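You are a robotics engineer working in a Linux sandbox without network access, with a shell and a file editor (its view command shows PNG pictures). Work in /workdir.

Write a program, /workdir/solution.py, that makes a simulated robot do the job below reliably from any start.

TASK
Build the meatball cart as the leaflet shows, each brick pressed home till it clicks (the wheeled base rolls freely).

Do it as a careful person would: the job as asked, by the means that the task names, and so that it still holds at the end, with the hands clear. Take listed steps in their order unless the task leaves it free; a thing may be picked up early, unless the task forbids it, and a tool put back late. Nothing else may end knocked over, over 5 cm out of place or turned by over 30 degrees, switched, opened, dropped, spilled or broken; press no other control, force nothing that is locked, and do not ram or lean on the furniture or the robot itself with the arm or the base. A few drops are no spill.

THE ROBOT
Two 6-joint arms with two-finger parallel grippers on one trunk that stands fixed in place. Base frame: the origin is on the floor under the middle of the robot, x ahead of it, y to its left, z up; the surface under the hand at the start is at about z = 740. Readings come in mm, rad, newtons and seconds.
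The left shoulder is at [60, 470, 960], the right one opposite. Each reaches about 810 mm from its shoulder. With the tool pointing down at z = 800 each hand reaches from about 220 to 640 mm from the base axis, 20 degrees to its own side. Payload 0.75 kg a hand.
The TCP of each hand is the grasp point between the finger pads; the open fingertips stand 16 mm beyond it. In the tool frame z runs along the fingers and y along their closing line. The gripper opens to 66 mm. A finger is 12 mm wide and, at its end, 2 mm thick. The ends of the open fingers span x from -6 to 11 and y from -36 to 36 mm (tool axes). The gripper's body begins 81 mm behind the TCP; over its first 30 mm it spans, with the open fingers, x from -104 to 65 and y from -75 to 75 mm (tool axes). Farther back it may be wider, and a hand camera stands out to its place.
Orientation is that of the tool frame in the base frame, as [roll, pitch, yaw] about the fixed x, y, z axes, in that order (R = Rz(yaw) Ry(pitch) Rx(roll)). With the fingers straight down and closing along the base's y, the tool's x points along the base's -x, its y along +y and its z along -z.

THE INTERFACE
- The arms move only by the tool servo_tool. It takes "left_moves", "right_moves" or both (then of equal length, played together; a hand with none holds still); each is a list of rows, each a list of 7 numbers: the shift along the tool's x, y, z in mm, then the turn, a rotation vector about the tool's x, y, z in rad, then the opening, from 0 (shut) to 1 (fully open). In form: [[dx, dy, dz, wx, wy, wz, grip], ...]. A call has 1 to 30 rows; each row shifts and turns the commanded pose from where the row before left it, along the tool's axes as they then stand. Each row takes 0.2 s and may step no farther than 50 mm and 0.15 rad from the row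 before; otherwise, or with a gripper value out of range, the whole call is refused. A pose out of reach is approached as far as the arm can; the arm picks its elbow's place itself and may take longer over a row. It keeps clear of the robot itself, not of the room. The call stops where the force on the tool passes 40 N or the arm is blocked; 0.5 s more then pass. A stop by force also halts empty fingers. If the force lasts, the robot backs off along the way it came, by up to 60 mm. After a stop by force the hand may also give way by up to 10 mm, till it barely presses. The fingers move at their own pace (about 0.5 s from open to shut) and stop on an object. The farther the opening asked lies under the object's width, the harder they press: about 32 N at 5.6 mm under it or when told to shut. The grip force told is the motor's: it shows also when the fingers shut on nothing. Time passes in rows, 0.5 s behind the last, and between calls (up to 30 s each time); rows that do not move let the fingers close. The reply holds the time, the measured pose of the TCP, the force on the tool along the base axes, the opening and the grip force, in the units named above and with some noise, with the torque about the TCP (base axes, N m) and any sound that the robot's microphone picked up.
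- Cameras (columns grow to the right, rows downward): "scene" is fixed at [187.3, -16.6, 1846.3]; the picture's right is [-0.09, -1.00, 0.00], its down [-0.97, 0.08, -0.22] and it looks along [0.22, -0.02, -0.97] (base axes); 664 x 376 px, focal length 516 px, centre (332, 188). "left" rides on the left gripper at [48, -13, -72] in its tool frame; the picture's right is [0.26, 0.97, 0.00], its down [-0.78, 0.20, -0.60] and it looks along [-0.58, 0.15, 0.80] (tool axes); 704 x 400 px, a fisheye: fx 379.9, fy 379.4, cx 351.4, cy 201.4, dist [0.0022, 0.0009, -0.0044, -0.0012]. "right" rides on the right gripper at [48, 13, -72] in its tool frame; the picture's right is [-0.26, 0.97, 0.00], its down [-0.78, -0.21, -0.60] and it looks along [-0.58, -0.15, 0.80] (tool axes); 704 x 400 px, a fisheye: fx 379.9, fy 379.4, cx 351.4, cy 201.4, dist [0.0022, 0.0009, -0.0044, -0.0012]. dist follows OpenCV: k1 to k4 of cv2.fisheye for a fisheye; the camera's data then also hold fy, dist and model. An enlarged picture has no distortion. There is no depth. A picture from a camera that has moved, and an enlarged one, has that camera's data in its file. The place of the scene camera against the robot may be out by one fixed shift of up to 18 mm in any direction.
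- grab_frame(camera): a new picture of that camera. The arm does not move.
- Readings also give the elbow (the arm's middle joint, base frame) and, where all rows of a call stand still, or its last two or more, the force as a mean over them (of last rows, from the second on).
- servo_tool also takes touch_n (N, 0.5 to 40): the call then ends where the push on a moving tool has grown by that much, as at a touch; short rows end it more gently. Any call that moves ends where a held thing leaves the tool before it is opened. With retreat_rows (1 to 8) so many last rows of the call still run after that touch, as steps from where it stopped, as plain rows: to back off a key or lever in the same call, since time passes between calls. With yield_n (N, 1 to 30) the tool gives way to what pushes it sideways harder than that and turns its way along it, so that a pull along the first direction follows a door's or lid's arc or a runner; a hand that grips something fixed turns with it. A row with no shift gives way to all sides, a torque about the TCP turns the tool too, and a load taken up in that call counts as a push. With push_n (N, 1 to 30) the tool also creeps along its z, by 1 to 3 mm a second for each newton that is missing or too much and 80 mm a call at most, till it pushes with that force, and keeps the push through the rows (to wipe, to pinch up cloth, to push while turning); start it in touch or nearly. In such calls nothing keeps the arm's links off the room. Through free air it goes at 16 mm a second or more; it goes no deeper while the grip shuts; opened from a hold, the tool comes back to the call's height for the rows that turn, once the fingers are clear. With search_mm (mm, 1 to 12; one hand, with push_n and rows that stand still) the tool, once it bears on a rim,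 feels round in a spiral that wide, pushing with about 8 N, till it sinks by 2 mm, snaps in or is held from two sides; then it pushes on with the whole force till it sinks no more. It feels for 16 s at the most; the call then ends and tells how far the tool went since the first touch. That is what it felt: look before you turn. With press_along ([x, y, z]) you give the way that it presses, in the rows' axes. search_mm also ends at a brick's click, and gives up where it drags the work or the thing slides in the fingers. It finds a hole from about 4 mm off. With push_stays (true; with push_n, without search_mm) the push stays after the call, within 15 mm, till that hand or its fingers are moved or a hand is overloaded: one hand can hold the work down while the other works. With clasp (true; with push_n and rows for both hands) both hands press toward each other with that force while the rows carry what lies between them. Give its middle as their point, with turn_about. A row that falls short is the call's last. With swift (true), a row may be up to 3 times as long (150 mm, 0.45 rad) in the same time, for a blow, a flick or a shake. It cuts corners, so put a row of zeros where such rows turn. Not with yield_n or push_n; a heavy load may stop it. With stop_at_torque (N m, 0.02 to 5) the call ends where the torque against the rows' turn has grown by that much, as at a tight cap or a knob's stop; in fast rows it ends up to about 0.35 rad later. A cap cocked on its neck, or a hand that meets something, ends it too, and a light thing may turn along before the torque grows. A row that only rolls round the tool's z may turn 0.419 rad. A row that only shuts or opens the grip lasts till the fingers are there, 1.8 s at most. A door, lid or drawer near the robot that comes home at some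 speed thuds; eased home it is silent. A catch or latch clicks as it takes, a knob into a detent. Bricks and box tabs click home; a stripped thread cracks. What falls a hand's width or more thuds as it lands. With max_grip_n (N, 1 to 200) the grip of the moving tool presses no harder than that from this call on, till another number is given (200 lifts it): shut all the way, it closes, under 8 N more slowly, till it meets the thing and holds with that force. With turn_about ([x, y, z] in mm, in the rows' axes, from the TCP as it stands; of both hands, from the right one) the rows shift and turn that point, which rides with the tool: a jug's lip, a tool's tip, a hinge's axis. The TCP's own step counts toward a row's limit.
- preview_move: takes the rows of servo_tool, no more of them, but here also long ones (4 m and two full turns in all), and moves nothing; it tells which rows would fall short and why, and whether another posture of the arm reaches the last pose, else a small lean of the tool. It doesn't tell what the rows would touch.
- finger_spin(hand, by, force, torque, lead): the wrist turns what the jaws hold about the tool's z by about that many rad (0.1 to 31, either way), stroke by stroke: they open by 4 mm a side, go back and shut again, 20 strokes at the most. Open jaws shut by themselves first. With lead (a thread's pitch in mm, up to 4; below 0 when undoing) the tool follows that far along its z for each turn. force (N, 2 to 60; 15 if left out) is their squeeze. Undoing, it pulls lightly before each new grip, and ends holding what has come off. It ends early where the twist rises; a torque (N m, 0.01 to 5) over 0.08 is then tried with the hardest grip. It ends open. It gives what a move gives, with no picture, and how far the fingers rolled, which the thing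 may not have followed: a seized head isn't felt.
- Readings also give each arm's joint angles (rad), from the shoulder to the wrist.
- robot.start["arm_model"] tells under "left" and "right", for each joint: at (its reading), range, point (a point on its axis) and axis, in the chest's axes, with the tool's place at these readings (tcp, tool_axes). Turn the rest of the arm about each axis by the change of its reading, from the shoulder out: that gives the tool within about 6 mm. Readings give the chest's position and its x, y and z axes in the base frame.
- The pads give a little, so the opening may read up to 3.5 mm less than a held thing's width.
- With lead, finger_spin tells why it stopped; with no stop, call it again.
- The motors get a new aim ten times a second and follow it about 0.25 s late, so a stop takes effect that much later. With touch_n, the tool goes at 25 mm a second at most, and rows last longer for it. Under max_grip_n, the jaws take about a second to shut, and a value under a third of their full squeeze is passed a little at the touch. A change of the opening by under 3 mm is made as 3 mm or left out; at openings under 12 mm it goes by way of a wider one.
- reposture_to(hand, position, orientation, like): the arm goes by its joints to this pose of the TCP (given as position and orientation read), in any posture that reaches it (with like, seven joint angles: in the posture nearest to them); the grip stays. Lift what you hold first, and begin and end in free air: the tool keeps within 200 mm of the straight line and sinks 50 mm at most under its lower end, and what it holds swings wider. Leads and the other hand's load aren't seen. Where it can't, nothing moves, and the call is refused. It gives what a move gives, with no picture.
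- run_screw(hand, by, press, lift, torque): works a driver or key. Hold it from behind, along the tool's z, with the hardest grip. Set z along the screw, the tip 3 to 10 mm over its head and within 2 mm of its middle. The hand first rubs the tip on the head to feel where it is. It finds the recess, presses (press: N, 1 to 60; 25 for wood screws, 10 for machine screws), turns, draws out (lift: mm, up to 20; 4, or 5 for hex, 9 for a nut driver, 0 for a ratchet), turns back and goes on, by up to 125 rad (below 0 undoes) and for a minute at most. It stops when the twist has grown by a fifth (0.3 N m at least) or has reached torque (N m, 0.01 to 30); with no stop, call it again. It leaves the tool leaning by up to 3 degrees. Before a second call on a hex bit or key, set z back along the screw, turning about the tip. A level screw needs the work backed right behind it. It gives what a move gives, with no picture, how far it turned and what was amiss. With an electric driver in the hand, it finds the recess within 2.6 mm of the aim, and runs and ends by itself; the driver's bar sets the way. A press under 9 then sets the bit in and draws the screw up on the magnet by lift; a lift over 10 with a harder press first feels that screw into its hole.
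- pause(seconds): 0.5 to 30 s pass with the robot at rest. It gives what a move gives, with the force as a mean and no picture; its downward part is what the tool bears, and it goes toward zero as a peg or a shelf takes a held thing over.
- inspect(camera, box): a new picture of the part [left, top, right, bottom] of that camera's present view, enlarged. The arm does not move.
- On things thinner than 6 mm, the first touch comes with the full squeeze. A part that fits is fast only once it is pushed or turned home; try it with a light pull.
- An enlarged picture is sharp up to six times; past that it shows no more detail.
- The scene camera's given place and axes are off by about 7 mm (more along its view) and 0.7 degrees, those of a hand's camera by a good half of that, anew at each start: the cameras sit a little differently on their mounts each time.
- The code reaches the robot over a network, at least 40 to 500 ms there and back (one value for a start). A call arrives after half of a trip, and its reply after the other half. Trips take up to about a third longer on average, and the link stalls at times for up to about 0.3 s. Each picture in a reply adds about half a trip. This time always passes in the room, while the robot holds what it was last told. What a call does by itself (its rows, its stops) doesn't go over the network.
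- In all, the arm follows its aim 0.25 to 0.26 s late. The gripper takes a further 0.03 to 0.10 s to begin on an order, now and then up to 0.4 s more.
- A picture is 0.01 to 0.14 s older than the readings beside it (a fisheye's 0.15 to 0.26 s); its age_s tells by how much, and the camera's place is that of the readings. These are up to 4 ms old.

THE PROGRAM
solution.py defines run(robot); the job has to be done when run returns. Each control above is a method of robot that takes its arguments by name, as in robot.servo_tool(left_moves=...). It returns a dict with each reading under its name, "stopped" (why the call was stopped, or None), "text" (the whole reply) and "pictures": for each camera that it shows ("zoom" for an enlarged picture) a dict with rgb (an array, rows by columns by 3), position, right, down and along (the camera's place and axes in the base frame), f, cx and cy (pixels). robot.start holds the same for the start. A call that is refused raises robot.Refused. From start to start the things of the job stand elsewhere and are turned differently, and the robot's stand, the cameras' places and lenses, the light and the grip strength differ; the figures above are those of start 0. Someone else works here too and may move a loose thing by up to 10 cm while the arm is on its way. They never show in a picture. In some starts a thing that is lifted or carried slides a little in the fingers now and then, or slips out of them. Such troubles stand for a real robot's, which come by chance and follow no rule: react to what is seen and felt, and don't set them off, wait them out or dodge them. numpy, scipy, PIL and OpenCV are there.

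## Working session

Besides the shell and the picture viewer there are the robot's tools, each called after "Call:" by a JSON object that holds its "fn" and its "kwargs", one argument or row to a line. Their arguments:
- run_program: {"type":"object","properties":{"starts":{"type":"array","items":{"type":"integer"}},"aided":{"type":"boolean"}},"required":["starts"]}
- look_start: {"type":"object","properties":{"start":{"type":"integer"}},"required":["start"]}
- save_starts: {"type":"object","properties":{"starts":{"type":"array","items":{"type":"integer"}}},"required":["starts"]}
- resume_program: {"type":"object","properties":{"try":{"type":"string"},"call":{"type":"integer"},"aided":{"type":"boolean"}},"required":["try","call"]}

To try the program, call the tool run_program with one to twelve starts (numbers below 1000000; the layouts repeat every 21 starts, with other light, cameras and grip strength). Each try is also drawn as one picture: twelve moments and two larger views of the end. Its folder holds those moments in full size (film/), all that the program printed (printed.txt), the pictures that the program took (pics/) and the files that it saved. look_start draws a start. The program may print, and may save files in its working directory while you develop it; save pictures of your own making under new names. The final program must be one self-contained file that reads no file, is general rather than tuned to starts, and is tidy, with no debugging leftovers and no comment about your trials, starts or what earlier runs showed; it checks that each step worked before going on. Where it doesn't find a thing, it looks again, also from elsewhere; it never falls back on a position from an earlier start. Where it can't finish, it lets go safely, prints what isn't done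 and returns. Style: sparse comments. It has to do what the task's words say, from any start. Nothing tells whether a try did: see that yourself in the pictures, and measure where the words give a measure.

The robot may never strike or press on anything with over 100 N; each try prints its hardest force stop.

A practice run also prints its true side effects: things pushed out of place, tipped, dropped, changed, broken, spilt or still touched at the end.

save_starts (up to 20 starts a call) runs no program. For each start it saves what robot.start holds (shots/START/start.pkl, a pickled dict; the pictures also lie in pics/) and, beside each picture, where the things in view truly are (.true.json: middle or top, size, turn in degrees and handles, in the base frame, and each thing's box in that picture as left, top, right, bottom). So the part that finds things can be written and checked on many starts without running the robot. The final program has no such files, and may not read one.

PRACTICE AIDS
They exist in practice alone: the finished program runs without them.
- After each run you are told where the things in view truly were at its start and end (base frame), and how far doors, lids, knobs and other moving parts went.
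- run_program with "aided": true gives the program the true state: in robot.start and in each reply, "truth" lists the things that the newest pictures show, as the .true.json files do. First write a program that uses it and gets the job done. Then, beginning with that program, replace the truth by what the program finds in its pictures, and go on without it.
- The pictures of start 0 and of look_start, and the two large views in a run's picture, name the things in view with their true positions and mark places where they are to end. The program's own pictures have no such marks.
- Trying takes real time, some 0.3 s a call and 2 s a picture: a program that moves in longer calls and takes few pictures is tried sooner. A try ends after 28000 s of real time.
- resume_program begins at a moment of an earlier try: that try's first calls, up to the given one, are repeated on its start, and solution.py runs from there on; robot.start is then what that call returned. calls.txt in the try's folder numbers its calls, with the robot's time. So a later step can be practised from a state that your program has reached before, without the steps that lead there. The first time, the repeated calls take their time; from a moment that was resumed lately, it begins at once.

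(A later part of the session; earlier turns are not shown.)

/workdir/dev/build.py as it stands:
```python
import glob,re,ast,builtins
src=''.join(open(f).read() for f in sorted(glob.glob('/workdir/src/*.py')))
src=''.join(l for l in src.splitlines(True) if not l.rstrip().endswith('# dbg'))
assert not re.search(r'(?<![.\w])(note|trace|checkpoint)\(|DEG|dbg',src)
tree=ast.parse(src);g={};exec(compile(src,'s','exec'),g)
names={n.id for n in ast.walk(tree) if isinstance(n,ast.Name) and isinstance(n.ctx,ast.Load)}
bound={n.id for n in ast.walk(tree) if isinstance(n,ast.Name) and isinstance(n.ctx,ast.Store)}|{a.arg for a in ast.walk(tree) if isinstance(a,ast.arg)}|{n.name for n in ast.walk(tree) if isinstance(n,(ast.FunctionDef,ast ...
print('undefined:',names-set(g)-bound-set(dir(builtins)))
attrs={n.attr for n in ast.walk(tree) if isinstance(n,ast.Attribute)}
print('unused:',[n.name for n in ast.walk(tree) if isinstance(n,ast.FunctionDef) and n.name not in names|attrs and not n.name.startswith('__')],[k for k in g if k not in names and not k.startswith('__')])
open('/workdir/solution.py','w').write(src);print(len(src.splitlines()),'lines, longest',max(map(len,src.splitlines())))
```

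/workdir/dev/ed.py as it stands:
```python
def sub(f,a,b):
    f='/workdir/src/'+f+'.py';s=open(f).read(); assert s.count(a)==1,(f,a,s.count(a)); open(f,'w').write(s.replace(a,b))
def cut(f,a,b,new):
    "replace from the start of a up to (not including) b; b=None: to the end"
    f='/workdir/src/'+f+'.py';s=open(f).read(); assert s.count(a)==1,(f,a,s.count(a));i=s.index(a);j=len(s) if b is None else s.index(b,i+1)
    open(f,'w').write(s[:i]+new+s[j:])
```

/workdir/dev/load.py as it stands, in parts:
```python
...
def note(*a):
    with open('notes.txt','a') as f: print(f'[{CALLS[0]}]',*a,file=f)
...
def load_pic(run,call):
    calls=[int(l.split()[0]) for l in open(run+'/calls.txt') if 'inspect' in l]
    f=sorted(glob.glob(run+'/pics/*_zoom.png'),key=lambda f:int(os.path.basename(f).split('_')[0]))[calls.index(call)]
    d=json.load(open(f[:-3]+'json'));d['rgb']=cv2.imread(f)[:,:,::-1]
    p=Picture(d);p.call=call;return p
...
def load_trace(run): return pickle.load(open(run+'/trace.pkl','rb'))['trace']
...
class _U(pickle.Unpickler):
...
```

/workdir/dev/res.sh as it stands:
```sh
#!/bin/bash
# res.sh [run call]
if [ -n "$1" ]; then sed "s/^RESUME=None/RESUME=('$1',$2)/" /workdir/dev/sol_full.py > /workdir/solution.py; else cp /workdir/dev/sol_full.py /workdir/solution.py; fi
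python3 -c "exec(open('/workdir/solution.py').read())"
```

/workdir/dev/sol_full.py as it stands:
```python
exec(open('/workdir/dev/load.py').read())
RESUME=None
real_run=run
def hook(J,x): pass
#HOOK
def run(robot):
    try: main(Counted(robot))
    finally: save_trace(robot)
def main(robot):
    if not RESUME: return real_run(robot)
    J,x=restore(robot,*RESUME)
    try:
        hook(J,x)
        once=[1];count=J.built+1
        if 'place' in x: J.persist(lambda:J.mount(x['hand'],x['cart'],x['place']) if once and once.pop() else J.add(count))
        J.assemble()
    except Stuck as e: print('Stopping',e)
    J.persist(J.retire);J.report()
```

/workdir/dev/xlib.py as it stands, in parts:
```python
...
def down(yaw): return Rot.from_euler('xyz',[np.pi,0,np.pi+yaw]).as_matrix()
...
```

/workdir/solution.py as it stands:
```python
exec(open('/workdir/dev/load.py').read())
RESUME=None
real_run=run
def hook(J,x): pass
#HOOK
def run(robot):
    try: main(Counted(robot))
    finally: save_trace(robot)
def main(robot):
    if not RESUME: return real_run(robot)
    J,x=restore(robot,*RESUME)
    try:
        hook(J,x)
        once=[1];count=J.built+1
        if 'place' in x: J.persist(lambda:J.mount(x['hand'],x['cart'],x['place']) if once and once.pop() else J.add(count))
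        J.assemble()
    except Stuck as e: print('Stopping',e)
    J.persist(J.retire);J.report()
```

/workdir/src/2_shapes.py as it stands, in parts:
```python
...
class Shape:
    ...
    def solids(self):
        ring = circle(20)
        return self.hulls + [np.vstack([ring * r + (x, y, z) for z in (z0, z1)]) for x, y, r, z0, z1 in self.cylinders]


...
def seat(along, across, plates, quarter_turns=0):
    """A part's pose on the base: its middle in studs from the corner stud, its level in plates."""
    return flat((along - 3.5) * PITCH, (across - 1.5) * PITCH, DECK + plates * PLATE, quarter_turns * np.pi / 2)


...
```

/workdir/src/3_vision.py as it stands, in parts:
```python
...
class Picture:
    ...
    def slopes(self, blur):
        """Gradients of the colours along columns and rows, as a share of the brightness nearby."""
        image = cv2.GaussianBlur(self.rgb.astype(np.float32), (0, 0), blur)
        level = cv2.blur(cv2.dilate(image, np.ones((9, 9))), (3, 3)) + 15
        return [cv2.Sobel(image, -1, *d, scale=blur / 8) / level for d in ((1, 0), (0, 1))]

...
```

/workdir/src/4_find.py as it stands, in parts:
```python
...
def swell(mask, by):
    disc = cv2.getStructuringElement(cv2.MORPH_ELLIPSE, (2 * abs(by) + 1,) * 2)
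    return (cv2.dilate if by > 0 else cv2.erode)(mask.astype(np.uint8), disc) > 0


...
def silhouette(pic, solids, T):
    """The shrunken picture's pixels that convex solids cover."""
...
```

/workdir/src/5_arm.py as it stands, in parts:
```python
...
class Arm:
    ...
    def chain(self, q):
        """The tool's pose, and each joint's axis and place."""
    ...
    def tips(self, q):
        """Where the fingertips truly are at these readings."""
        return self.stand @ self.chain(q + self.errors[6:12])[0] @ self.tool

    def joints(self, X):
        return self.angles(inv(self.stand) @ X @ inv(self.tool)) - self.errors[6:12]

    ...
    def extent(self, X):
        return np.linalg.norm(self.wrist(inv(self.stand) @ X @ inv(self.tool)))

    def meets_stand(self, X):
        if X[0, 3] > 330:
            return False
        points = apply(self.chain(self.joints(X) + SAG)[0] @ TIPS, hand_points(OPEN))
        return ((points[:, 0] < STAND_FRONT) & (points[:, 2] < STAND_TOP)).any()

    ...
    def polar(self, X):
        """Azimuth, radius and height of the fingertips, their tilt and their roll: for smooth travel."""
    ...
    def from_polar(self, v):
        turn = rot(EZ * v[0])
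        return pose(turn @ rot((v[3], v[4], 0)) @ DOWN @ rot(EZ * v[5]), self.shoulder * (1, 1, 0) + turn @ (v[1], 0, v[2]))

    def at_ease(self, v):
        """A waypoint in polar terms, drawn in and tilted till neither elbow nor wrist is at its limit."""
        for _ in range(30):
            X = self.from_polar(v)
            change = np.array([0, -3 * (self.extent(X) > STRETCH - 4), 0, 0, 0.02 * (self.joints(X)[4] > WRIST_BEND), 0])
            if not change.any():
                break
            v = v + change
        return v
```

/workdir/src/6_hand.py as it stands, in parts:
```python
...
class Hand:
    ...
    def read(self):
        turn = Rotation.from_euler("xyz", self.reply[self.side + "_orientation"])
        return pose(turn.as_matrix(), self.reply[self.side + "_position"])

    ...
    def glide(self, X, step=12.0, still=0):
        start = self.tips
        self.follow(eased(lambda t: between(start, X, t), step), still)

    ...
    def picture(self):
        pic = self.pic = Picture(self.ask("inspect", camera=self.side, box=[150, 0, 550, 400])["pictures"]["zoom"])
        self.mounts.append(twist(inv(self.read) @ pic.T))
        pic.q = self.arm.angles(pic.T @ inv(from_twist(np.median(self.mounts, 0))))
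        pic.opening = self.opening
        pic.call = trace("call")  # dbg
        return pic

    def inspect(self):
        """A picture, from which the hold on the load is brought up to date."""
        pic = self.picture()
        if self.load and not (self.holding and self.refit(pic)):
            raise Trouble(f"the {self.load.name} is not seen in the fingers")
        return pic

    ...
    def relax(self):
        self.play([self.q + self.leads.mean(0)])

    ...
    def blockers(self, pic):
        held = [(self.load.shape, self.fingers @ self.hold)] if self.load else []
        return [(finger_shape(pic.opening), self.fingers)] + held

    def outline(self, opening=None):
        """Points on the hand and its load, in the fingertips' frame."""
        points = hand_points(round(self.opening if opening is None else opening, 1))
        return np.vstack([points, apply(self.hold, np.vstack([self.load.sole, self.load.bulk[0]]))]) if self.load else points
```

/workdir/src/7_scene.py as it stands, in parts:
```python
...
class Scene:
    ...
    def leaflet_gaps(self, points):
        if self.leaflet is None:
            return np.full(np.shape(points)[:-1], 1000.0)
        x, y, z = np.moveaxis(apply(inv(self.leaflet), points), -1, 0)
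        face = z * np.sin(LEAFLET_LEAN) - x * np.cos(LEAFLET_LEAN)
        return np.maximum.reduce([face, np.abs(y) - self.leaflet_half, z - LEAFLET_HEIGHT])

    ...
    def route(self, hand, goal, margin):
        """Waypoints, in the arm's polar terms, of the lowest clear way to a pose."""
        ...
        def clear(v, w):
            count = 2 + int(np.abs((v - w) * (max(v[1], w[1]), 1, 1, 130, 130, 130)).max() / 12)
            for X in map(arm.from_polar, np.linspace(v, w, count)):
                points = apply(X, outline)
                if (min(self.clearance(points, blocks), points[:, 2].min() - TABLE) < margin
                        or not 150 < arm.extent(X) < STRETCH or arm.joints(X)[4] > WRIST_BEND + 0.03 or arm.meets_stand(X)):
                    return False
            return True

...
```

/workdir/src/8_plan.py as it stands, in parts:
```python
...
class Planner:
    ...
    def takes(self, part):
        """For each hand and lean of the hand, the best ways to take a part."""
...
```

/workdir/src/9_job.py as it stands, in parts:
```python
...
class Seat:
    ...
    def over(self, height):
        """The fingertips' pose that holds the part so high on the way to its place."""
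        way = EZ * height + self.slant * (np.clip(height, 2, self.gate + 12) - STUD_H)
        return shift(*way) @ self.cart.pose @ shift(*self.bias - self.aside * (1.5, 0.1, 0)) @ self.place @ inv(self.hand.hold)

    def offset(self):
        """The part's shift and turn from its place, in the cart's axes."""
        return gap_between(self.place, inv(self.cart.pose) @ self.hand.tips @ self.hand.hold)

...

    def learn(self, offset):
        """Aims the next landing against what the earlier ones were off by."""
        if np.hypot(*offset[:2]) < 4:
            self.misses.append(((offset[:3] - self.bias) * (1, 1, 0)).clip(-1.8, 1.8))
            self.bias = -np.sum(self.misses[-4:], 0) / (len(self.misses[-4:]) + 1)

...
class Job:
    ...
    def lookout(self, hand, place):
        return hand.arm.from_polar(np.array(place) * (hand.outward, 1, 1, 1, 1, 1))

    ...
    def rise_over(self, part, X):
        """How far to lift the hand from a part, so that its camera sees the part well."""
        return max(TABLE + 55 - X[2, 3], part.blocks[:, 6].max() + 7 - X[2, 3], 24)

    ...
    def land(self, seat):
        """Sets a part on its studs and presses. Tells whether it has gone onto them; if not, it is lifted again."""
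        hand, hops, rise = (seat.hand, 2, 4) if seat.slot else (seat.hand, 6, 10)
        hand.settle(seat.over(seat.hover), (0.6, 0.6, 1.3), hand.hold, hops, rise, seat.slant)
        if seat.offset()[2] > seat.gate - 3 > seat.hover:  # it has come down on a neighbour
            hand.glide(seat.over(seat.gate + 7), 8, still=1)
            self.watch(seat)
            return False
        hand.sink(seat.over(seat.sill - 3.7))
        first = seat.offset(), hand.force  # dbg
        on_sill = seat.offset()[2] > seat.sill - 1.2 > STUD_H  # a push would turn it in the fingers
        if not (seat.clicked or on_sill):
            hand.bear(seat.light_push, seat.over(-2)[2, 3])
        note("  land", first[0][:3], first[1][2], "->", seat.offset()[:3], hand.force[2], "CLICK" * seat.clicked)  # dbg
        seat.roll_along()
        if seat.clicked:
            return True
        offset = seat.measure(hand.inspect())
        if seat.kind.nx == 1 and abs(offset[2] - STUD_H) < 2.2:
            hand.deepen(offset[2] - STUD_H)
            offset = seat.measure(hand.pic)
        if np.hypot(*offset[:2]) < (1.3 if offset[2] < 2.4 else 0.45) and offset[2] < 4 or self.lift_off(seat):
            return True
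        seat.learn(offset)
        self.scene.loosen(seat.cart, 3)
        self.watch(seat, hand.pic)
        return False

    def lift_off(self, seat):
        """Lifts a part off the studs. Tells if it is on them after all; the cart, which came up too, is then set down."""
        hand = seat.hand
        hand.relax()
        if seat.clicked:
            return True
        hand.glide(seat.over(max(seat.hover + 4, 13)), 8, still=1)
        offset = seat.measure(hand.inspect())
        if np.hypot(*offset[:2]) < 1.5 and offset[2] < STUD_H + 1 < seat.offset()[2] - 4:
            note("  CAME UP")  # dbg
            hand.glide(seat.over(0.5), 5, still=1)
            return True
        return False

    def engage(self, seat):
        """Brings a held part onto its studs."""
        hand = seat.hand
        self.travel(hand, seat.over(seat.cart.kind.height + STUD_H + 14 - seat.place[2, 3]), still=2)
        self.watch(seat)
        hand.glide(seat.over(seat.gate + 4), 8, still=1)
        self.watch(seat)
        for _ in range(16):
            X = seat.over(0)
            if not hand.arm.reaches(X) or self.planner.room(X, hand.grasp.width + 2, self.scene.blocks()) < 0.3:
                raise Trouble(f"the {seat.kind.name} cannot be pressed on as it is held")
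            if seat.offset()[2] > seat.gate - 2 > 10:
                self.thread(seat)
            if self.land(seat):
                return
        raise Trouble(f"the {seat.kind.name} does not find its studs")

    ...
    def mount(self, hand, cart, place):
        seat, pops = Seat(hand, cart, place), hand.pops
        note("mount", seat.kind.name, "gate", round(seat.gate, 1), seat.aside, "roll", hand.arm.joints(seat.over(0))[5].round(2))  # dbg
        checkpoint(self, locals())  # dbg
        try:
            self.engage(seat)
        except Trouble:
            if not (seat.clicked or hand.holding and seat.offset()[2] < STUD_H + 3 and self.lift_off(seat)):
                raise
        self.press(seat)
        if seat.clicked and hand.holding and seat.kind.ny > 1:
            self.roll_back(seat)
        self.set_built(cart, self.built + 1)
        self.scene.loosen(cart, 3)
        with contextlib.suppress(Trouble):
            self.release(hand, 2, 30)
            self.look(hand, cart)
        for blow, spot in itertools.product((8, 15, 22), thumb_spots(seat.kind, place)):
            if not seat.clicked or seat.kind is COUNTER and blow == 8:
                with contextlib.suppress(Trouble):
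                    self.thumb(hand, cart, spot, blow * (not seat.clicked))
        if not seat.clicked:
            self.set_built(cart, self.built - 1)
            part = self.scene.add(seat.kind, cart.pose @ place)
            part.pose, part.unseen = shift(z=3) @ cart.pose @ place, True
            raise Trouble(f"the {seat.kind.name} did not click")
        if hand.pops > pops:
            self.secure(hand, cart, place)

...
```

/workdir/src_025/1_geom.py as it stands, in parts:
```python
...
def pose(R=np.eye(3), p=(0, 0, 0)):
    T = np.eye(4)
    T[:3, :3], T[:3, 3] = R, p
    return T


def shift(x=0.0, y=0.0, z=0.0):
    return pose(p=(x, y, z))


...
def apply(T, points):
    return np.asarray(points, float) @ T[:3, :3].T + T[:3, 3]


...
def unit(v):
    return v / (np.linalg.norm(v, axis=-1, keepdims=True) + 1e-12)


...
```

```bash
cd /workdir && cat > /tmp/a.py <<'E'
exec(open('/workdir/dev/load.py').read())
class R: pass
for run,side in (('028_start1','right'),('028_start6','left'),('028_start9','left')):
    d='/workdir/runs/'+run
    ck=max(int(f.split('_')[-1][:-4]) for f in glob.glob(d+'/ck_*'))
    J,x=_U(open(d+f'/ck_{ck}.pkl','rb')),None;J.robot=R();J,x=J.load()
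    TR=load_trace(d);h=J.hands[side=='right']
    rep=[t for t in TR if t[0]=='reply'][-1][3];h.reply=rep
    arm=h.arm;a=arm.polar(h.tips);print(run,a,arm.joints(h.tips),arm.extent(h.tips),arm.meets_stand(h.tips),h.tips[:3,3])
    for z in (0,20,60,120,200):
        v=arm.at_ease(a+(0,0,z,0,0,0));X=arm.from_polar(v);print('  ',v,arm.joints(X)[4].round(2),round(arm.extent(X)),arm.meets_stand(X),round(J.scene.leaflet_gaps(apply(X,h.outline())).min()))
    b=arm.polar(J.lookout(h,PARK))
    print('  line',[round(arm.joints(arm.from_polar(v))[4],2) for v in np.linspace(arm.at_ease(a+(0,0,100,0,0,0)),b,9)], arm.joints(J.lookout(h,PARK)))
E
python3 /tmp/a.py; awk -F'[][]' '$2>=806 && $2<=842' runs/028_start9/notes.txt | grep -v -E "found" | sed -E 's/ +/ /g; s/\[ /[/g; s/([0-9]\.[0-9])[0-9]+/\1/g' | cut -c1-110
```

```text
028_start1 [  1.18 577.9  804.35   0.    -0.29   0.01] [1.17 0.96 1.03 0.02 0.88 0.05] 526.2060786790731 False [282.12  63.54 804.35]
   [  1.18 577.9  804.35   0.    -0.29   0.01] 0.88 526 False 399
   [  1.18 577.9  824.35   0.    -0.29   0.01] 0.93 529 False 406
   [  1.18 577.9  864.35   0.    -0.29   0.01] 1.03 535 False 421
   [  1.18 577.9  924.35   0.    -0.29   0.01] 1.19 551 False 443
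   [   1.18  577.9  1004.35    0.     -0.29    0.01] 1.46 581 False 473
  line [1.13, 1.26, 1.38, 1.5, 1.62, 1.74, 1.85, 1.96, 2.06] [-0.3   0.44  1.11  0.02  2.06  0.05]
028_start6 [ -0.24 399.89 827.74   0.    -0.01  -0.43] [-0.23  0.55  1.66 -0.01  1.   -0.37] 413.01984407626855 False [448.18 374.23 827.74]
   [ -0.24 399.89 827.74   0.    -0.01  -0.43] 1.0 413 False 288
   [ -0.24 399.89 847.74   0.    -0.01  -0.43] 1.05 418 False 295
   [ -0.24 399.89 887.74   0.    -0.01  -0.43] 1.17 429 False 310
   [ -0.24 399.89 947.74   0.    -0.01  -0.43] 1.35 453 False 333
   [  -0.24  399.89 1027.74    0.     -0.01   -0.43] 1.61 494 False 362
  line [1.29, 1.4, 1.5, 1.61, 1.71, 1.81, 1.91, 2.0, 2.1] [ 0.31  0.43  1.12 -0.02  2.1   0.06]
028_start9 [   0.09  278.24 1051.11   -0.      0.51   -0.  ] [ 0.11  0.29  1.32 -0.03  2.05  0.01] 477.69568043616607 False [ 336.89  496.36 1051.11]
   [   0.09  278.24 1051.11   -0.      1.11   -0.  ] 2.49 509 False 269
   [   0.09  278.24 1071.11   -0.      1.11   -0.  ] 2.55 517 False 276
   [   0.09  278.24 1111.11   -0.      1.11   -0.  ] 2.68 534 False 291
   [   0.09  278.24 1171.11   -0.      1.11   -0.  ] 2.89 564 False 313
   [   0.09  242.24 1251.11   -0.      1.11   -0.  ] 3.14 583 False 375
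  line [2.82, 2.74, 2.66, 2.57, 2.48, 2.38, 2.28, 2.17, 2.06] [ 0.32  0.44  1.11 -0.03  2.06  0.01]
[807] look cart (0.7, 583)
[807] DONE 16 red sloped brick loose 0 cpu 128
[807] pick red sloped brick left [417. 165.] cost 2 tilt -0.0 off 0 z 6.2 open 45.6 
[809] look red sloped brick (0.7, 108)
[810] at [-1.6 0.5 -1.5] [0. -0. 4.]
[811] at [-0.6 -0.7 -1.1] [1. -1. 5.]
[812] shut 30.4 31.4
[814] held 0.8 113 [-0.9 0.0 -0.0 -0.2 -2.5 0.0] | slid 0.8 
[814] look 
[814] mount red sloped brick gate 19.2 [1. 0. 0.] roll -0.3
[816] held 0.8 114 [-0.9 -0.0 -0.0 -0.0 -2.4 0.0] | slid 0.8 
[816] look cart (0.7, 138)
[818] held 0.9 115 [-0.9 -0.0 -0.0 -0.1 -2.4 0.0] | slid 0.8 
[818] look cart (0.7, 128)
[822] held 0.9 115 [-0.9 -0.0 -0.1 -0.3 -2.4 0. ] | slid 0.9 
[822] look cart (0.7, 114)
[822] thread [1.0 -1.6 13.8 0.0 0.0 -0.2] [3. 1. 5.]
[829] land [-0.6 0.1 4.5] 7.2 -> [-2.6 0.3 0.7] 22.8 
[830] held 0.8 104 [-0.9 -0.0 -0.4 -0.4 -3.7 -0.2] | slid 0.8 
[830] seen [1.6 -0.1 1.1 0.2 -0.1 0.0] 0.6 89
[833] held 0.8 98 [-0.9 -0.1 -0.5 -0.4 -3.9 -0.2] | slid 0.8 
[833] seen [1.7 -0.2 1.0 0.2 -0.2 -0.0] 0.5 85
[833] weak 0.2 1.0 36
[833] look cart not seen
[833] TROUBLE the cart is not where it was
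[833] put red sloped brick [570. 370.] 0.0
[834] heard click
[837] TROUBLE stopped in row 23 (left hand): the force on the tool passed its limit at 47 N (the readings are 
[841] weak 0.0 0.4 81
[841] gone: cart [471. 550.] 841
[841] look cart not seen
```

```bash
cd /workdir && cat > dev/t37.py <<'E'
import sys,re
exec(open('/workdir/dev/load.py').read())
class R: pass
out=[]
for run in sorted(glob.glob('/workdir/runs/02[78]*')):
    if '027_start10' in run: continue
    TR=load_trace(run);L=open(run+'/notes.txt').read().split('\n')
    seen=[];ck=None
    for l in L:
        m=re.match(r'\[(\d+)\] (.*)',l)
        if not m: continue
        c=int(m.group(1))
        if m.group(2).startswith('mount'): ck=c
        if m.group(2).startswith('  seen') and (not seen or seen[-1][0]!=c): seen.append((c,ck))
    last=None
    for (a,ck),(b,_) in zip(seen,seen[1:]):
        if b-a!=3: continue
        if last!=ck:
            u=_U(open(run+f'/ck_{ck}.pkl','rb'));u.robot=R();J,x=u.load();last=ck
        hand,cart,place=x['hand'],x['cart'],x['place']
        A,B=load_pic(run,a),load_pic(run,b);A.opening=hand.opening
        held=[t for t in TR if t[0]=='held' and t[2]==a][0][4]
        mask=silhouette(A,cart.kind.bulk,held@inv(place))
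        for shape,T in hand.blockers(A): mask&=~swell(silhouette(A,shape.solids(),T),5)
        g=[np.dstack(p.slopes(3.0))[::2,::2][mask].ravel() for p in (A,B)]
        out.append((round(np.corrcoef(*g)[0,1],2),run[-11:],a,hand.load.name[:9],int(mask.sum())))
out.sort(reverse=True);print(len(out))
for o in out[:12]: print(*o)
print([o[0] for o in out[12:]])
E
python3 dev/t37.py; grep -H "CAME UP" runs/028*/notes.txt
```

```text
93
0.99 /028_start9 830 red slope 9447
0.99 /027_start6 545 white rou 22097
0.96 /027_start7 448 grey roun 26565
0.28 /027_start1 774 window fr 19443
0.27 028_start11 577 brown 1x1 30638
0.26 /027_start1 182 green rou 33959
0.25 /027_start1 285 yellow 3x 12728
0.24 028_start10 682 red slope 13766
0.22 /028_start9 433 white rou 20153
0.22 /028_start9 307 yellow 3x 9396
0.22 /027_start4 457 black 2x2 19661
0.2 /027_start1 459 red 1x1 r 39789
[0.18, 0.17, 0.15, 0.14, 0.14, 0.14, 0.14, 0.13, 0.12, 0.12, 0.12, 0.11, 0.11, 0.1, 0.1, 0.1, 0.1, 0.1, 0.1, 0.09, 0.09, 0.09, 0.09, 0.09, 0.09, 0.08, 0.08, 0.08, 0.08, 0.08, 0.07, 0.07, 0.07, 0.07, 0.07, 0.07, 0.06, 0.06, 0.06, 0.06, 0.05, 0.05, 0.05, 0.04, 0.04, 0.04, 0.03, 0.03, 0.03, 0.03, 0.03, 0.03, 0.03, 0.03, 0.03, 0.03, 0.02, 0.01, 0.01, 0.01, 0.01, 0.01, 0.01, 0.0, 0.0, -0.0, -0.01, -0.01, -0.01, -0.01, -0.02, -0.02, -0.03, -0.04, -0.04, -0.05, -0.05, -0.07, -0.07, -0.08, -0.1]
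```

```bash
cd /workdir && cat > /tmp/e.py <<'E'
exec(open('/workdir/dev/ed.py').read())
sub('5_arm','''            change = np.array([0, -3 * (self.extent(X) > STRETCH - 4), 0, 0, 0.02 * (self.joints(X)[4] > WRIST_BEND), 0])''',
'''            change = np.array([0, 3 * (self.extent(X) > STRETCH - 4), 0, 0, 0.02 * (self.joints(X)[4] > WRIST_BEND), 0])''')
sub('5_arm','v = v + change','v = v - change')
sub('7_scene','WRIST_BEND + 0.03','WRIST_BEND + 0.06')
sub('9_job','''        return hand.arm.from_polar(np.array(place) * (hand.outward, 1, 1, 1, 1, 1))''','''        return hand.arm.from_polar(hand.arm.at_ease(np.array(place) * (hand.outward, 1, 1, 1, 1, 1)))''')
sub('9_job','''    def learn(self, offset):''','''    def came_along(self, before, after):
        """Whether the cart has kept its place in the picture while the hand rose."""
        mask = silhouette(after, self.cart.kind.bulk, self.hand.fingers @ self.hand.hold @ inv(self.place))
        for shape, T in self.hand.blockers(after):
            mask &= ~swell(silhouette(after, shape.solids(), T), 5)
        a, b = (np.dstack(pic.slopes(3.0))[::SHRINK, ::SHRINK][mask].ravel() for pic in (before, after))
        note("  along", round(unit(a) @ unit(b), 2), mask.sum())  # dbg
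        return unit(a) @ unit(b) > 0.55

    def learn(self, offset):''')
sub('9_job','''        if np.hypot(*offset[:2]) < (1.3 if offset[2] < 2.4 else 0.45) and offset[2] < 4 or self.lift_off(seat):''',
'''        if np.hypot(*offset[:2]) < (2 if offset[2] < 2.2 else 0.45) and offset[2] < 4 or self.lift_off(seat, hand.pic):''')
cut('9_job','    def lift_off(self, seat):','    def engage','''    def lift_off(self, seat, before):
        """Lifts a part off the studs. Tells if it is on them after all; the cart, which came up too, is then set down."""
        hand = seat.hand
        hand.relax()
        if seat.clicked:
            return True
        hand.glide(seat.over(max(seat.hover + 4, seat.offset()[2] + 8)), 8, still=1)
        if not seat.came_along(before, hand.inspect()):
            return False
        note("  CAME UP")  # dbg
        hand.glide(seat.over(0.5), 5, still=1)
        return True

''')
sub('9_job','seat.offset()[2] < STUD_H + 3 and self.lift_off(seat)):','seat.offset()[2] < STUD_H + 3 and self.lift_off(seat, hand.picture())):')
E
python3 /tmp/e.py && cat > dev/t38.py <<'E'
exec(open('/workdir/dev/load.py').read())
class R: pass
import random
rng=np.random.default_rng(0);bad=n=0
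for d in sorted(glob.glob('/workdir/runs/028*')):
    for f in sorted(glob.glob(d+'/ck_*'))[::5]:
        u=_U(open(f,'rb'));u.robot=R();J,x=u.load()
        P=J.planner
        for h in J.hands:
            h.load=None
            poses=[J.lookout(h,p) for p in (PARK,SURVEY[-1],SURVEY[-3],SECOND_LOOKS[0],SECOND_LOOKS[-1])]
            for part in J.scene.parts[::3]:
                ms=[m for m in P.takes(part) if m.hand is h] if part.kind.name!='cart' else []
                for m in ms[-1:]+ms[:1]:
                    X=part.pose@m.grasp.pose;poses.append(shift(z=J.rise_over(part,X))@X)
            for _ in range(6):
                a,b=(poses[i] for i in rng.choice(len(poses),2,replace=False))
                T=h.arm.chain(h.arm.joints(a))[0];h.reply=dict(h.reply)
                h.reply[h.side+'_position']=T[:3,3];h.reply[h.side+'_orientation']=Rotation.from_matrix(T[:3,:3]).as_euler('xyz');h.reply[h.side+'_opening']=45
                n+=1
                try: J.scene.route(h,b,14)
                except Trouble: bad+=1;print(f[-22:],h.side,h.arm.polar(a),h.arm.polar(b))
print(bad,n)
E
timeout 550 python3 dev/t38.py
```

```text
0 444
```

```bash
cd /workdir && python3 dev/build.py && dev/res.sh && cat dev/sum.py
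```

```text
undefined: set()
unused: [] []
2232 lines, longest 148
# sum.py run-prefix : one compact line of events per start
import sys,glob,re
for d in sorted(glob.glob(f'/workdir/runs/{sys.argv[1]}*'),key=lambda d:int(d.split('start')[-1])):
    try: L=open(d+'/notes.txt').read().splitlines()
    except OSError: continue
    out=[];c=dict(land=0,thread=0,put=0)
    for l in L:
        call,t=l[1:].split('] ',1);t=t.strip();w=t.split()[0]
        if w in c: c[w]+=1
        if w=='DONE':
            out.append(t.split()[1]+(f"t{c['thread']}" if c['thread']>1 else '')+(f"l{c['land']}" if c['land']>1 else '')+(f"p{c['put']}" if c['put']>1 else ''));c=dict.fromkeys(c,0)
        elif w in('TROUBLE','LOST','MOVED','gone:','FALLEN'): out.append(f"<{call} {t.replace('TROUBLE ','').replace('the ','')[:48]}>")
        elif w=='missing' and '[]' not in t: out.append(t)
        elif w=='SLID': out.append(f'<{call} slid>')
        elif w in('hard','thumb'): out.append(w[0].upper()+('' if 'CLICK' in t else '-'))
        elif w=='roll': out.append('R')
        elif w=='heard' and 'click' not in t: out.append(f'<{call} {t[6:26]}>')
    print(d.split('/')[-1],'calls',call,' '.join(out)[:int(sys.argv[2]) if len(sys.argv)>2 else 700]);print()
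```

Call:
{"fn": "run_program", "kwargs": {
  "starts": [1,6,9,12,13,14,15,16]
}}

```text
start 1: the program ran to its end; ended at 1302 s after 780 calls; force stops 0; side effects: none; picture: runs/029_start1/film.png
truly, at the start (base frame, mm): dark grey wheeled base middle [601.0, 329.0, 758.0], turned -19.0 degrees; blue two-by-four brick middle [315.0, -101.0, 752.0], turned -17.0 degrees; blue two-by-four brick middle [516.0, 132.0, 752.0], turned -12.0 degrees; white one-by-four brick middle [452.0, 263.0, 752.0], turned -81.0 degrees; light green round brick middle [577.0, -321.0, 752.0], turned -140.0 degrees; yellow three-by-four building plate middle [592.0, -124.0, 745.0], turned -170.0 degrees; yellow three-by-four building plate middle [401.0, 383.0, 745.0], turned -33.0 degrees; grey round brick middle [388.0, -103.0, 752.0], turned -41.0 degrees; black two-by-two building plate middle [336.0, 1.0, 745.0], turned 113.0 degrees; orange two-by-two brick middle [399.0, 178.0, 752.0], turned 100.0 degrees; white round brick middle [541.0, 54.0, 752.0], turned -11.0 degrees; red round brick middle [270.0, 380.0, 752.0], turned 67.0 degrees; brown round brick middle [483.0, 0.0, 752.0], turned -16.0 degrees; white one-by-four window frame middle [462.0, 520.0, 761.0], turned -78.0 degrees; white one-by-four window frame middle [285.0, -233.0, 761.0], turned 57.0 degrees; red two-by-eight building plate middle [388.0, -412.0, 745.0], turned -180.0 degrees
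truly, at the end (base frame, mm): dark grey wheeled base middle [432.0, 588.0, 758.0], turned -8.0 degrees; blue two-by-four brick middle [479.0, 582.0, 784.0], turned 82.0 degrees; blue two-by-four brick middle [384.0, 595.0, 784.0], turned 82.0 degrees; white one-by-four brick middle [428.0, 564.0, 784.0], turned -8.0 degrees; light green round brick middle [434.0, 604.0, 784.0], turned -8.0 degrees; yellow three-by-four building plate middle [471.0, 583.0, 797.0], turned 82.0 degrees; yellow three-by-four building plate middle [392.0, 594.0, 797.0], turned -98.0 degrees; grey round brick middle [434.0, 604.0, 803.0], turned -8.0 degrees; black two-by-two building plate middle [434.0, 604.0, 816.0], turned 172.0 degrees; orange two-by-two brick middle [400.0, 593.0, 809.0], turned 172.0 degrees; white round brick middle [461.0, 568.0, 809.0], turned 82.0 degrees; red round brick middle [404.0, 568.0, 809.0], turned 1.0 degrees; brown round brick middle [459.0, 609.0, 809.0], turned 31.0 degrees; white one-by-four window frame middle [376.0, 596.0, 819.0], turned -98.0 degrees; white one-by-four window frame middle [487.0, 580.0, 819.0], turned -98.0 degrees; red two-by-eight building plate middle [432.0, 588.0, 841.0], turned -8.0 degrees
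The cart is built, and every part has clicked.

start 6: the program ran to its end; ended at 2462 s after 1072 calls; force stops 1, the hardest at 41 N; side effects: gerobak on the floor; picture: runs/029_start6/film.png
truly, at the start (base frame, mm): dark grey wheeled base middle [682.0, 161.0, 758.0], turned -76.0 degrees; blue two-by-four brick middle [632.0, -543.0, 752.0], turned -91.0 degrees; blue two-by-four brick middle [637.0, 37.0, 752.0], turned -124.0 degrees; white one-by-four brick middle [559.0, 66.0, 752.0], turned -121.0 degrees; light green round brick middle [589.0, -421.0, 752.0], turned 22.0 degrees; yellow three-by-four building plate middle [424.0, -624.0, 745.0], turned -90.0 degrees; yellow three-by-four building plate middle [486.0, -40.0, 745.0], turned 34.0 degrees; grey round brick middle [455.0, -364.0, 752.0], turned -118.0 degrees; black two-by-two building plate middle [519.0, -338.0, 745.0], turned 7.0 degrees; orange two-by-two brick middle [402.0, 280.0, 752.0], turned 83.0 degrees; white round brick middle [387.0, -99.0, 752.0], turned -161.0 degrees; red round brick middle [489.0, -153.0, 752.0], turned 126.0 degrees; brown round brick middle [553.0, 9.0, 752.0], turned -158.0 degrees; white one-by-four window frame middle [428.0, 389.0, 761.0], turned 59.0 degrees; white one-by-four window frame middle [434.0, -195.0, 761.0], turned -176.0 degrees; red two-by-eight building plate middle [572.0, -236.0, 745.0], turned 19.0 degrees
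truly, at the end (base frame, mm): dark grey wheeled base middle [483.0, 387.0, 758.0], turned -166.0 degrees; blue two-by-four brick middle [530.0, 399.0, 784.0], turned 104.0 degrees; blue two-by-four brick middle [436.0, 376.0, 784.0], turned 103.0 degrees; white one-by-four brick middle [477.0, 411.0, 784.0], turned 13.0 degrees; light green round brick middle [487.0, 372.0, 784.0], turned 103.0 degrees; yellow three-by-four building plate middle [522.0, 397.0, 797.0], turned 104.0 degrees; yellow three-by-four building plate middle [444.0, 378.0, 796.0], turned -76.0 degrees; grey round brick middle [487.0, 372.0, 803.0], turned -77.0 degrees; black two-by-two building plate middle [487.0, 372.0, 816.0], turned -167.0 degrees; orange two-by-two brick middle [514.0, 395.0, 809.0], turned 104.0 degrees; white round brick middle [448.0, 395.0, 809.0], turned 14.0 degrees; red round brick middle [501.0, 416.0, 809.0], turned -69.0 degrees; brown round brick middle [465.0, 358.0, 809.0], turned -36.0 degrees; white one-by-four window frame middle [538.0, 400.0, 819.0], turned -76.0 degrees; white one-by-four window frame middle [308.0, 253.0, 8.0], turned -157.0 degrees; red two-by-eight building plate middle [572.0, -236.0, 745.0], turned 19.0 degrees
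Stopping: the window frame was not where it had been.
Not done: the window frame of step 8.
Not done: the red 2x8 plate of step 9.
Not done: the white 2x2 brick of step 10.
Not done: the red sloped brick of step 10.
Not done: the red sloped brick of step 10.
Not done: the yellow round brick of step 11.

start 9: the program ran to its end; ended at 1395 s after 803 calls; force stops 0; side effects: none; picture: runs/029_start9/film.png
truly, at the start (base frame, mm): dark grey wheeled base middle [562.0, 401.0, 758.0], turned -78.0 degrees; blue two-by-four brick middle [409.0, -99.0, 752.0], turned -7.0 degrees; blue two-by-four brick middle [285.0, 200.0, 752.0], turned -165.0 degrees; white one-by-four brick middle [437.0, 564.0, 752.0], turned 148.0 degrees; light green round brick middle [429.0, -377.0, 752.0], turned 68.0 degrees; yellow three-by-four building plate middle [285.0, -22.0, 745.0], turned 91.0 degrees; yellow three-by-four building plate middle [341.0, 396.0, 745.0], turned -48.0 degrees; grey round brick middle [304.0, -279.0, 752.0], turned 131.0 degrees; black two-by-two building plate middle [350.0, 48.0, 745.0], turned 85.0 degrees; orange two-by-two brick middle [507.0, -15.0, 752.0], turned 158.0 degrees; white round brick middle [297.0, -379.0, 752.0], turned 27.0 degrees; red round brick middle [321.0, 261.0, 752.0], turned 48.0 degrees; brown round brick middle [224.0, -75.0, 752.0], turned -160.0 degrees; white one-by-four window frame middle [330.0, 128.0, 761.0], turned -143.0 degrees; white one-by-four window frame middle [458.0, 102.0, 761.0], turned -46.0 degrees; red two-by-eight building plate middle [462.0, -214.0, 745.0], turned -35.0 degrees
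truly, at the end (base frame, mm): dark grey wheeled base middle [476.0, 549.0, 758.0], turned -12.0 degrees; blue two-by-four brick middle [523.0, 539.0, 784.0], turned 78.0 degrees; blue two-by-four brick middle [429.0, 559.0, 784.0], turned 78.0 degrees; white one-by-four brick middle [471.0, 525.0, 784.0], turned 168.0 degrees; yellow three-by-four building plate middle [515.0, 540.0, 797.0], turned -102.0 degrees; yellow three-by-four building plate middle [437.0, 557.0, 797.0], turned -102.0 degrees; black two-by-two building plate middle [479.0, 564.0, 816.0], turned 168.0 degrees; orange two-by-two brick middle [445.0, 556.0, 809.0], turned 168.0 degrees; white round brick middle [504.0, 526.0, 809.0], turned 168.0 degrees; red round brick middle [447.0, 531.0, 809.0], turned -12.0 degrees; white one-by-four window frame middle [421.0, 561.0, 819.0], turned 78.0 degrees; white one-by-four window frame middle [531.0, 537.0, 819.0], turned 78.0 degrees; red two-by-eight building plate middle [476.0, 549.0, 841.0], turned 168.0 degrees; red two-by-three sloped brick middle [437.0, 558.0, 854.0], turned 168.0 degrees; red two-by-three sloped brick middle [515.0, 540.0, 854.0], turned -12.0 degrees; white two-by-two brick middle [476.0, 549.0, 854.0], turned -102.0 degrees
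The cart is built, and every part has clicked.

start 12: the program ran to its end; ended at 2024 s after 939 calls; force stops 2, the hardest at 45 N; side effects: none; picture: runs/029_start12/film.png
truly, at the start (base frame, mm): dark grey wheeled base middle [636.0, 183.0, 758.0], turned 14.0 degrees; blue two-by-four brick middle [376.0, -328.0, 752.0], turned -41.0 degrees; blue two-by-four brick middle [398.0, -25.0, 752.0], turned -168.0 degrees; white one-by-four brick middle [458.0, 100.0, 752.0], turned 144.0 degrees; light green round brick middle [569.0, -290.0, 752.0], turned -165.0 degrees; yellow three-by-four building plate middle [505.0, -510.0, 745.0], turned 3.0 degrees; yellow three-by-four building plate middle [376.0, 249.0, 745.0], turned 176.0 degrees; grey round brick middle [357.0, -108.0, 752.0], turned 85.0 degrees; black two-by-two building plate middle [468.0, -47.0, 745.0], turned 6.0 degrees; orange two-by-two brick middle [567.0, -123.0, 752.0], turned 147.0 degrees; white round brick middle [446.0, -372.0, 752.0], turned 177.0 degrees; red round brick middle [587.0, -48.0, 752.0], turned 9.0 degrees; brown round brick middle [313.0, 45.0, 752.0], turned -152.0 degrees; white one-by-four window frame middle [544.0, -42.0, 761.0], turned -78.0 degrees; white one-by-four window frame middle [456.0, -174.0, 761.0], turned -31.0 degrees; red two-by-eight building plate middle [569.0, -409.0, 745.0], turned 177.0 degrees
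truly, at the end (base frame, mm): dark grey wheeled base middle [453.0, 382.0, 758.0], turned 142.0 degrees; blue two-by-four brick middle [415.0, 411.0, 784.0], turned 52.0 degrees; blue two-by-four brick middle [491.0, 352.0, 784.0], turned 52.0 degrees; white one-by-four brick middle [468.0, 401.0, 784.0], turned 142.0 degrees; light green round brick middle [443.0, 369.0, 784.0], turned -128.0 degrees; yellow three-by-four building plate middle [421.0, 406.0, 796.0], turned 52.0 degrees; yellow three-by-four building plate middle [484.0, 357.0, 796.0], turned -128.0 degrees; grey round brick middle [443.0, 369.0, 803.0], turned -128.0 degrees; black two-by-two building plate middle [443.0, 369.0, 816.0], turned 52.0 degrees; orange two-by-two brick middle [478.0, 362.0, 809.0], turned -38.0 degrees; white round brick middle [438.0, 414.0, 809.0], turned -128.0 degrees; red round brick middle [487.0, 386.0, 809.0], turned 127.0 degrees; brown round brick middle [419.0, 378.0, 809.0], turned 55.0 degrees; white one-by-four window frame middle [497.0, 347.0, 819.0], turned 52.0 degrees; white one-by-four window frame middle [409.0, 416.0, 819.0], turned -128.0 degrees; red two-by-eight building plate middle [453.0, 382.0, 841.0], turned -38.0 degrees
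The cart is built, and every part has clicked.

start 13: the program ran to its end; ended at 1656 s after 895 calls; force stops 13, the hardest at 65 N; side effects: none; picture: runs/029_start13/film.png
truly, at the start (base frame, mm): dark grey wheeled base middle [515.0, 428.0, 758.0], turned 73.0 degrees; blue two-by-four brick middle [545.0, -125.0, 752.0], turned 69.0 degrees; blue two-by-four brick middle [233.0, 517.0, 752.0], turned 65.0 degrees; white one-by-four brick middle [340.0, 474.0, 752.0], turned -177.0 degrees; light green round brick middle [290.0, 23.0, 752.0], turned 78.0 degrees; yellow three-by-four building plate middle [310.0, -260.0, 745.0], turned -77.0 degrees; yellow three-by-four building plate middle [346.0, 254.0, 745.0], turned 30.0 degrees; grey round brick middle [562.0, 8.0, 752.0], turned -149.0 degrees; black two-by-two building plate middle [328.0, -419.0, 745.0], turned -90.0 degrees; orange two-by-two brick middle [242.0, 413.0, 752.0], turned -40.0 degrees; white round brick middle [495.0, -246.0, 752.0], turned 35.0 degrees; red round brick middle [339.0, 82.0, 752.0], turned -98.0 degrees; brown round brick middle [407.0, 187.0, 752.0], turned 71.0 degrees; white one-by-four window frame middle [331.0, 325.0, 761.0], turned -15.0 degrees; white one-by-four window frame middle [325.0, 169.0, 761.0], turned -177.0 degrees; red two-by-eight building plate middle [418.0, 83.0, 745.0], turned 81.0 degrees
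truly, at the end (base frame, mm): dark grey wheeled base middle [238.0, 267.0, 804.0], turned 80.0 degrees; blue two-by-four brick middle [249.0, 244.0, 852.0], turned -154.0 degrees; blue two-by-four brick middle [249.0, 244.0, 756.0], turned -154.0 degrees; white one-by-four brick middle [228.0, 233.0, 804.0], turned -83.0 degrees; light green round brick middle [264.0, 251.0, 804.0], turned -94.0 degrees; yellow three-by-four building plate middle [255.0, 232.0, 844.0], turned -154.0 degrees; grey round brick middle [272.0, 234.0, 804.0], turned -94.0 degrees; orange two-by-two brick middle [261.0, 221.0, 836.0], turned 56.0 degrees; white round brick middle [246.0, 214.0, 772.0], turned -44.0 degrees; red round brick middle [239.0, 210.0, 827.0], turned -153.0 degrees; brown round brick middle [282.0, 232.0, 780.0], turned 26.0 degrees; white one-by-four window frame middle [265.0, 211.0, 861.0], turned 27.0 degrees; white one-by-four window frame middle [265.0, 212.0, 749.0], turned -154.0 degrees; red two-by-eight building plate middle [276.0, 191.0, 806.0], turned -54.0 degrees; red two-by-three sloped brick middle [384.0, 129.0, 752.0], turned 120.0 degrees; red two-by-three sloped brick middle [281.0, 179.0, 846.0], turned -66.0 degrees
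Stopping: the cart is nowhere to be seen.
Not done: the red sloped brick of step 10.
Not done: the red sloped brick of step 10.
Not done: the yellow round brick of step 11.
Not done: 4 of the parts came loose and did not click again.

start 14: the program ran to its end; ended at 1468 s after 874 calls; force stops 0; side effects: none; picture: runs/029_start14/film.png
truly, at the start (base frame, mm): dark grey wheeled base middle [543.0, 146.0, 758.0], turned 76.0 degrees; blue two-by-four brick middle [611.0, -247.0, 752.0], turned -77.0 degrees; blue two-by-four brick middle [351.0, 260.0, 752.0], turned -133.0 degrees; white one-by-four brick middle [360.0, 70.0, 752.0], turned 97.0 degrees; light green round brick middle [539.0, -429.0, 752.0], turned -59.0 degrees; yellow three-by-four building plate middle [471.0, -217.0, 745.0], turned 89.0 degrees; yellow three-by-four building plate middle [413.0, -101.0, 745.0], turned 21.0 degrees; grey round brick middle [468.0, -306.0, 752.0], turned 72.0 degrees; black two-by-two building plate middle [514.0, -25.0, 745.0], turned -24.0 degrees; orange two-by-two brick middle [380.0, 188.0, 752.0], turned -55.0 degrees; white round brick middle [533.0, -315.0, 752.0], turned 75.0 degrees; red round brick middle [425.0, 303.0, 752.0], turned -8.0 degrees; brown round brick middle [337.0, -49.0, 752.0], turned -151.0 degrees; white one-by-four window frame middle [265.0, 107.0, 761.0], turned -83.0 degrees; white one-by-four window frame middle [384.0, -414.0, 761.0], turned 23.0 degrees; red two-by-eight building plate middle [460.0, -479.0, 745.0], turned 98.0 degrees
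truly, at the end (base frame, mm): dark grey wheeled base middle [444.0, 403.0, 758.0], turned -28.0 degrees; blue two-by-four brick middle [486.0, 380.0, 784.0], turned 62.0 degrees; blue two-by-four brick middle [401.0, 425.0, 784.0], turned -118.0 degrees; white one-by-four brick middle [432.0, 381.0, 784.0], turned 152.0 degrees; light green round brick middle [451.0, 417.0, 784.0], turned 62.0 degrees; yellow three-by-four building plate middle [479.0, 384.0, 797.0], turned 62.0 degrees; yellow three-by-four building plate middle [408.0, 421.0, 797.0], turned 62.0 degrees; grey round brick middle [451.0, 417.0, 803.0], turned 152.0 degrees; black two-by-two building plate middle [451.0, 417.0, 816.0], turned -28.0 degrees; orange two-by-two brick middle [415.0, 418.0, 809.0], turned -28.0 degrees; white round brick middle [464.0, 373.0, 809.0], turned -118.0 degrees; red round brick middle [411.0, 393.0, 809.0], turned -101.0 degrees; brown round brick middle [476.0, 412.0, 809.0], turned 26.0 degrees; white one-by-four window frame middle [394.0, 429.0, 819.0], turned 62.0 degrees; white one-by-four window frame middle [493.0, 376.0, 819.0], turned -118.0 degrees; red two-by-eight building plate middle [444.0, 402.0, 841.0], turned 152.0 degrees
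The cart is built, and every part has clicked.

start 15: the program ran to its end; ended at 467 s after 240 calls; force stops 2, the hardest at 47 N; side effects: none; picture: runs/029_start15/film.png
truly, at the start (base frame, mm): dark grey wheeled base middle [565.0, 299.0, 758.0], turned -156.0 degrees; blue two-by-four brick middle [396.0, -354.0, 752.0], turned 96.0 degrees; blue two-by-four brick middle [435.0, 212.0, 752.0], turned -96.0 degrees; white one-by-four brick middle [432.0, 81.0, 752.0], turned -140.0 degrees; light green round brick middle [541.0, -226.0, 752.0], turned -14.0 degrees; yellow three-by-four building plate middle [548.0, -398.0, 745.0], turned -97.0 degrees; yellow three-by-four building plate middle [530.0, 47.0, 745.0], turned 79.0 degrees; grey round brick middle [519.0, -53.0, 752.0], turned 177.0 degrees; black two-by-two building plate middle [583.0, -151.0, 745.0], turned 1.0 degrees; orange two-by-two brick middle [382.0, 477.0, 752.0], turned 6.0 degrees; white round brick middle [338.0, -382.0, 752.0], turned 131.0 degrees; red round brick middle [559.0, 108.0, 752.0], turned 161.0 degrees; brown round brick middle [367.0, 206.0, 752.0], turned -52.0 degrees; white one-by-four window frame middle [366.0, -29.0, 761.0], turned -80.0 degrees; white one-by-four window frame middle [397.0, -92.0, 761.0], turned -168.0 degrees; red two-by-eight building plate middle [283.0, -254.0, 745.0], turned -75.0 degrees
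truly, at the end (base frame, mm): dark grey wheeled base middle [336.0, 331.0, 768.0], turned -152.0 degrees; blue two-by-four brick middle [382.0, 355.0, 783.0], turned 118.0 degrees; blue two-by-four brick middle [299.0, 311.0, 802.0], turned -62.0 degrees; white one-by-four brick middle [352.0, 312.0, 793.0], turned -152.0 degrees; light green round brick middle [334.0, 347.0, 794.0], turned 117.0 degrees; yellow three-by-four building plate middle [548.0, -398.0, 745.0], turned -97.0 degrees; yellow three-by-four building plate middle [530.0, 47.0, 745.0], turned 79.0 degrees; grey round brick middle [519.0, -53.0, 752.0], turned 177.0 degrees; black two-by-two building plate middle [583.0, -151.0, 745.0], turned 1.0 degrees; orange two-by-two brick middle [382.0, 477.0, 752.0], turned 6.0 degrees; white round brick middle [338.0, -382.0, 752.0], turned 131.0 degrees; red round brick middle [559.0, 108.0, 752.0], turned 161.0 degrees; brown round brick middle [367.0, 206.0, 752.0], turned -52.0 degrees; white one-by-four window frame middle [366.0, -29.0, 761.0], turned -80.0 degrees; white one-by-four window frame middle [397.0, -92.0, 761.0], turned -168.0 degrees; red two-by-eight building plate middle [283.0, -254.0, 745.0], turned -75.0 degrees
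Stopping: the cart is nowhere to be seen.
Not done: the green round brick of step 3.
Not done: the yellow 3x4 plate of step 4.
Not done: the yellow 3x4 plate of step 4.
Not done: the grey round brick of step 5.
Not done: the black 2x2 plate of step 5.
Not done: the white round brick of step 6.
Not done: the orange 2x2 brick of step 6.
Not done: the red 1x1 round brick of step 7.
Not done: the brown 1x1 round brick of step 7.
Not done: the window frame of step 8.
Not done: the window frame of step 8.
Not done: the red 2x8 plate of step 9.
Not done: the white 2x2 brick of step 10.
Not done: the red sloped brick of step 10.
Not done: the red sloped brick of step 10.
Not done: the yellow round brick of step 11.

start 16: the program ran to its end; ended at 1438 s after 832 calls; force stops 0; side effects: none; picture: runs/029_start16/film.png
truly, at the start (base frame, mm): dark grey wheeled base middle [625.0, 362.0, 758.0], turned 56.0 degrees; blue two-by-four brick middle [537.0, -45.0, 752.0], turned -175.0 degrees; blue two-by-four brick middle [433.0, 235.0, 752.0], turned -108.0 degrees; white one-by-four brick middle [355.0, 153.0, 752.0], turned 158.0 degrees; light green round brick middle [343.0, -381.0, 752.0], turned -53.0 degrees; yellow three-by-four building plate middle [641.0, -110.0, 745.0], turned 56.0 degrees; yellow three-by-four building plate middle [640.0, 117.0, 745.0], turned 33.0 degrees; grey round brick middle [325.0, 26.0, 752.0], turned -74.0 degrees; black two-by-two building plate middle [348.0, -193.0, 745.0], turned -174.0 degrees; orange two-by-two brick middle [501.0, 236.0, 752.0], turned 121.0 degrees; white round brick middle [625.0, 29.0, 752.0], turned 131.0 degrees; red round brick middle [449.0, -75.0, 752.0], turned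 -103.0 degrees; brown round brick middle [631.0, 180.0, 752.0], turned 3.0 degrees; white one-by-four window frame middle [588.0, 569.0, 761.0], turned 74.0 degrees; white one-by-four window frame middle [531.0, -385.0, 761.0], turned 108.0 degrees; red two-by-eight building plate middle [609.0, -256.0, 745.0], turned 72.0 degrees
truly, at the end (base frame, mm): dark grey wheeled base middle [475.0, 461.0, 758.0], turned -159.0 degrees; blue two-by-four brick middle [430.0, 444.0, 784.0], turned -69.0 degrees; blue two-by-four brick middle [520.0, 478.0, 784.0], turned -69.0 degrees; white one-by-four brick middle [467.0, 484.0, 784.0], turned -159.0 degrees; yellow three-by-four building plate middle [513.0, 475.0, 796.0], turned -69.0 degrees; yellow three-by-four building plate middle [438.0, 447.0, 797.0], turned 111.0 degrees; grey round brick middle [481.0, 446.0, 803.0], turned 21.0 degrees; black two-by-two building plate middle [481.0, 446.0, 816.0], turned 21.0 degrees; orange two-by-two brick middle [505.0, 473.0, 809.0], turned -160.0 degrees; white round brick middle [440.0, 465.0, 809.0], turned 111.0 degrees; red round brick middle [489.0, 492.0, 809.0], turned 77.0 degrees; brown round brick middle [461.0, 430.0, 809.0], turned -110.0 degrees; white one-by-four window frame middle [528.0, 481.0, 819.0], turned 111.0 degrees; white one-by-four window frame middle [423.0, 442.0, 819.0], turned -69.0 degrees; red two-by-eight building plate middle [475.0, 461.0, 841.0], turned -159.0 degrees; red two-by-three sloped brick middle [513.0, 476.0, 854.0], turned 21.0 degrees
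The cart is built, and every part has clicked.
```

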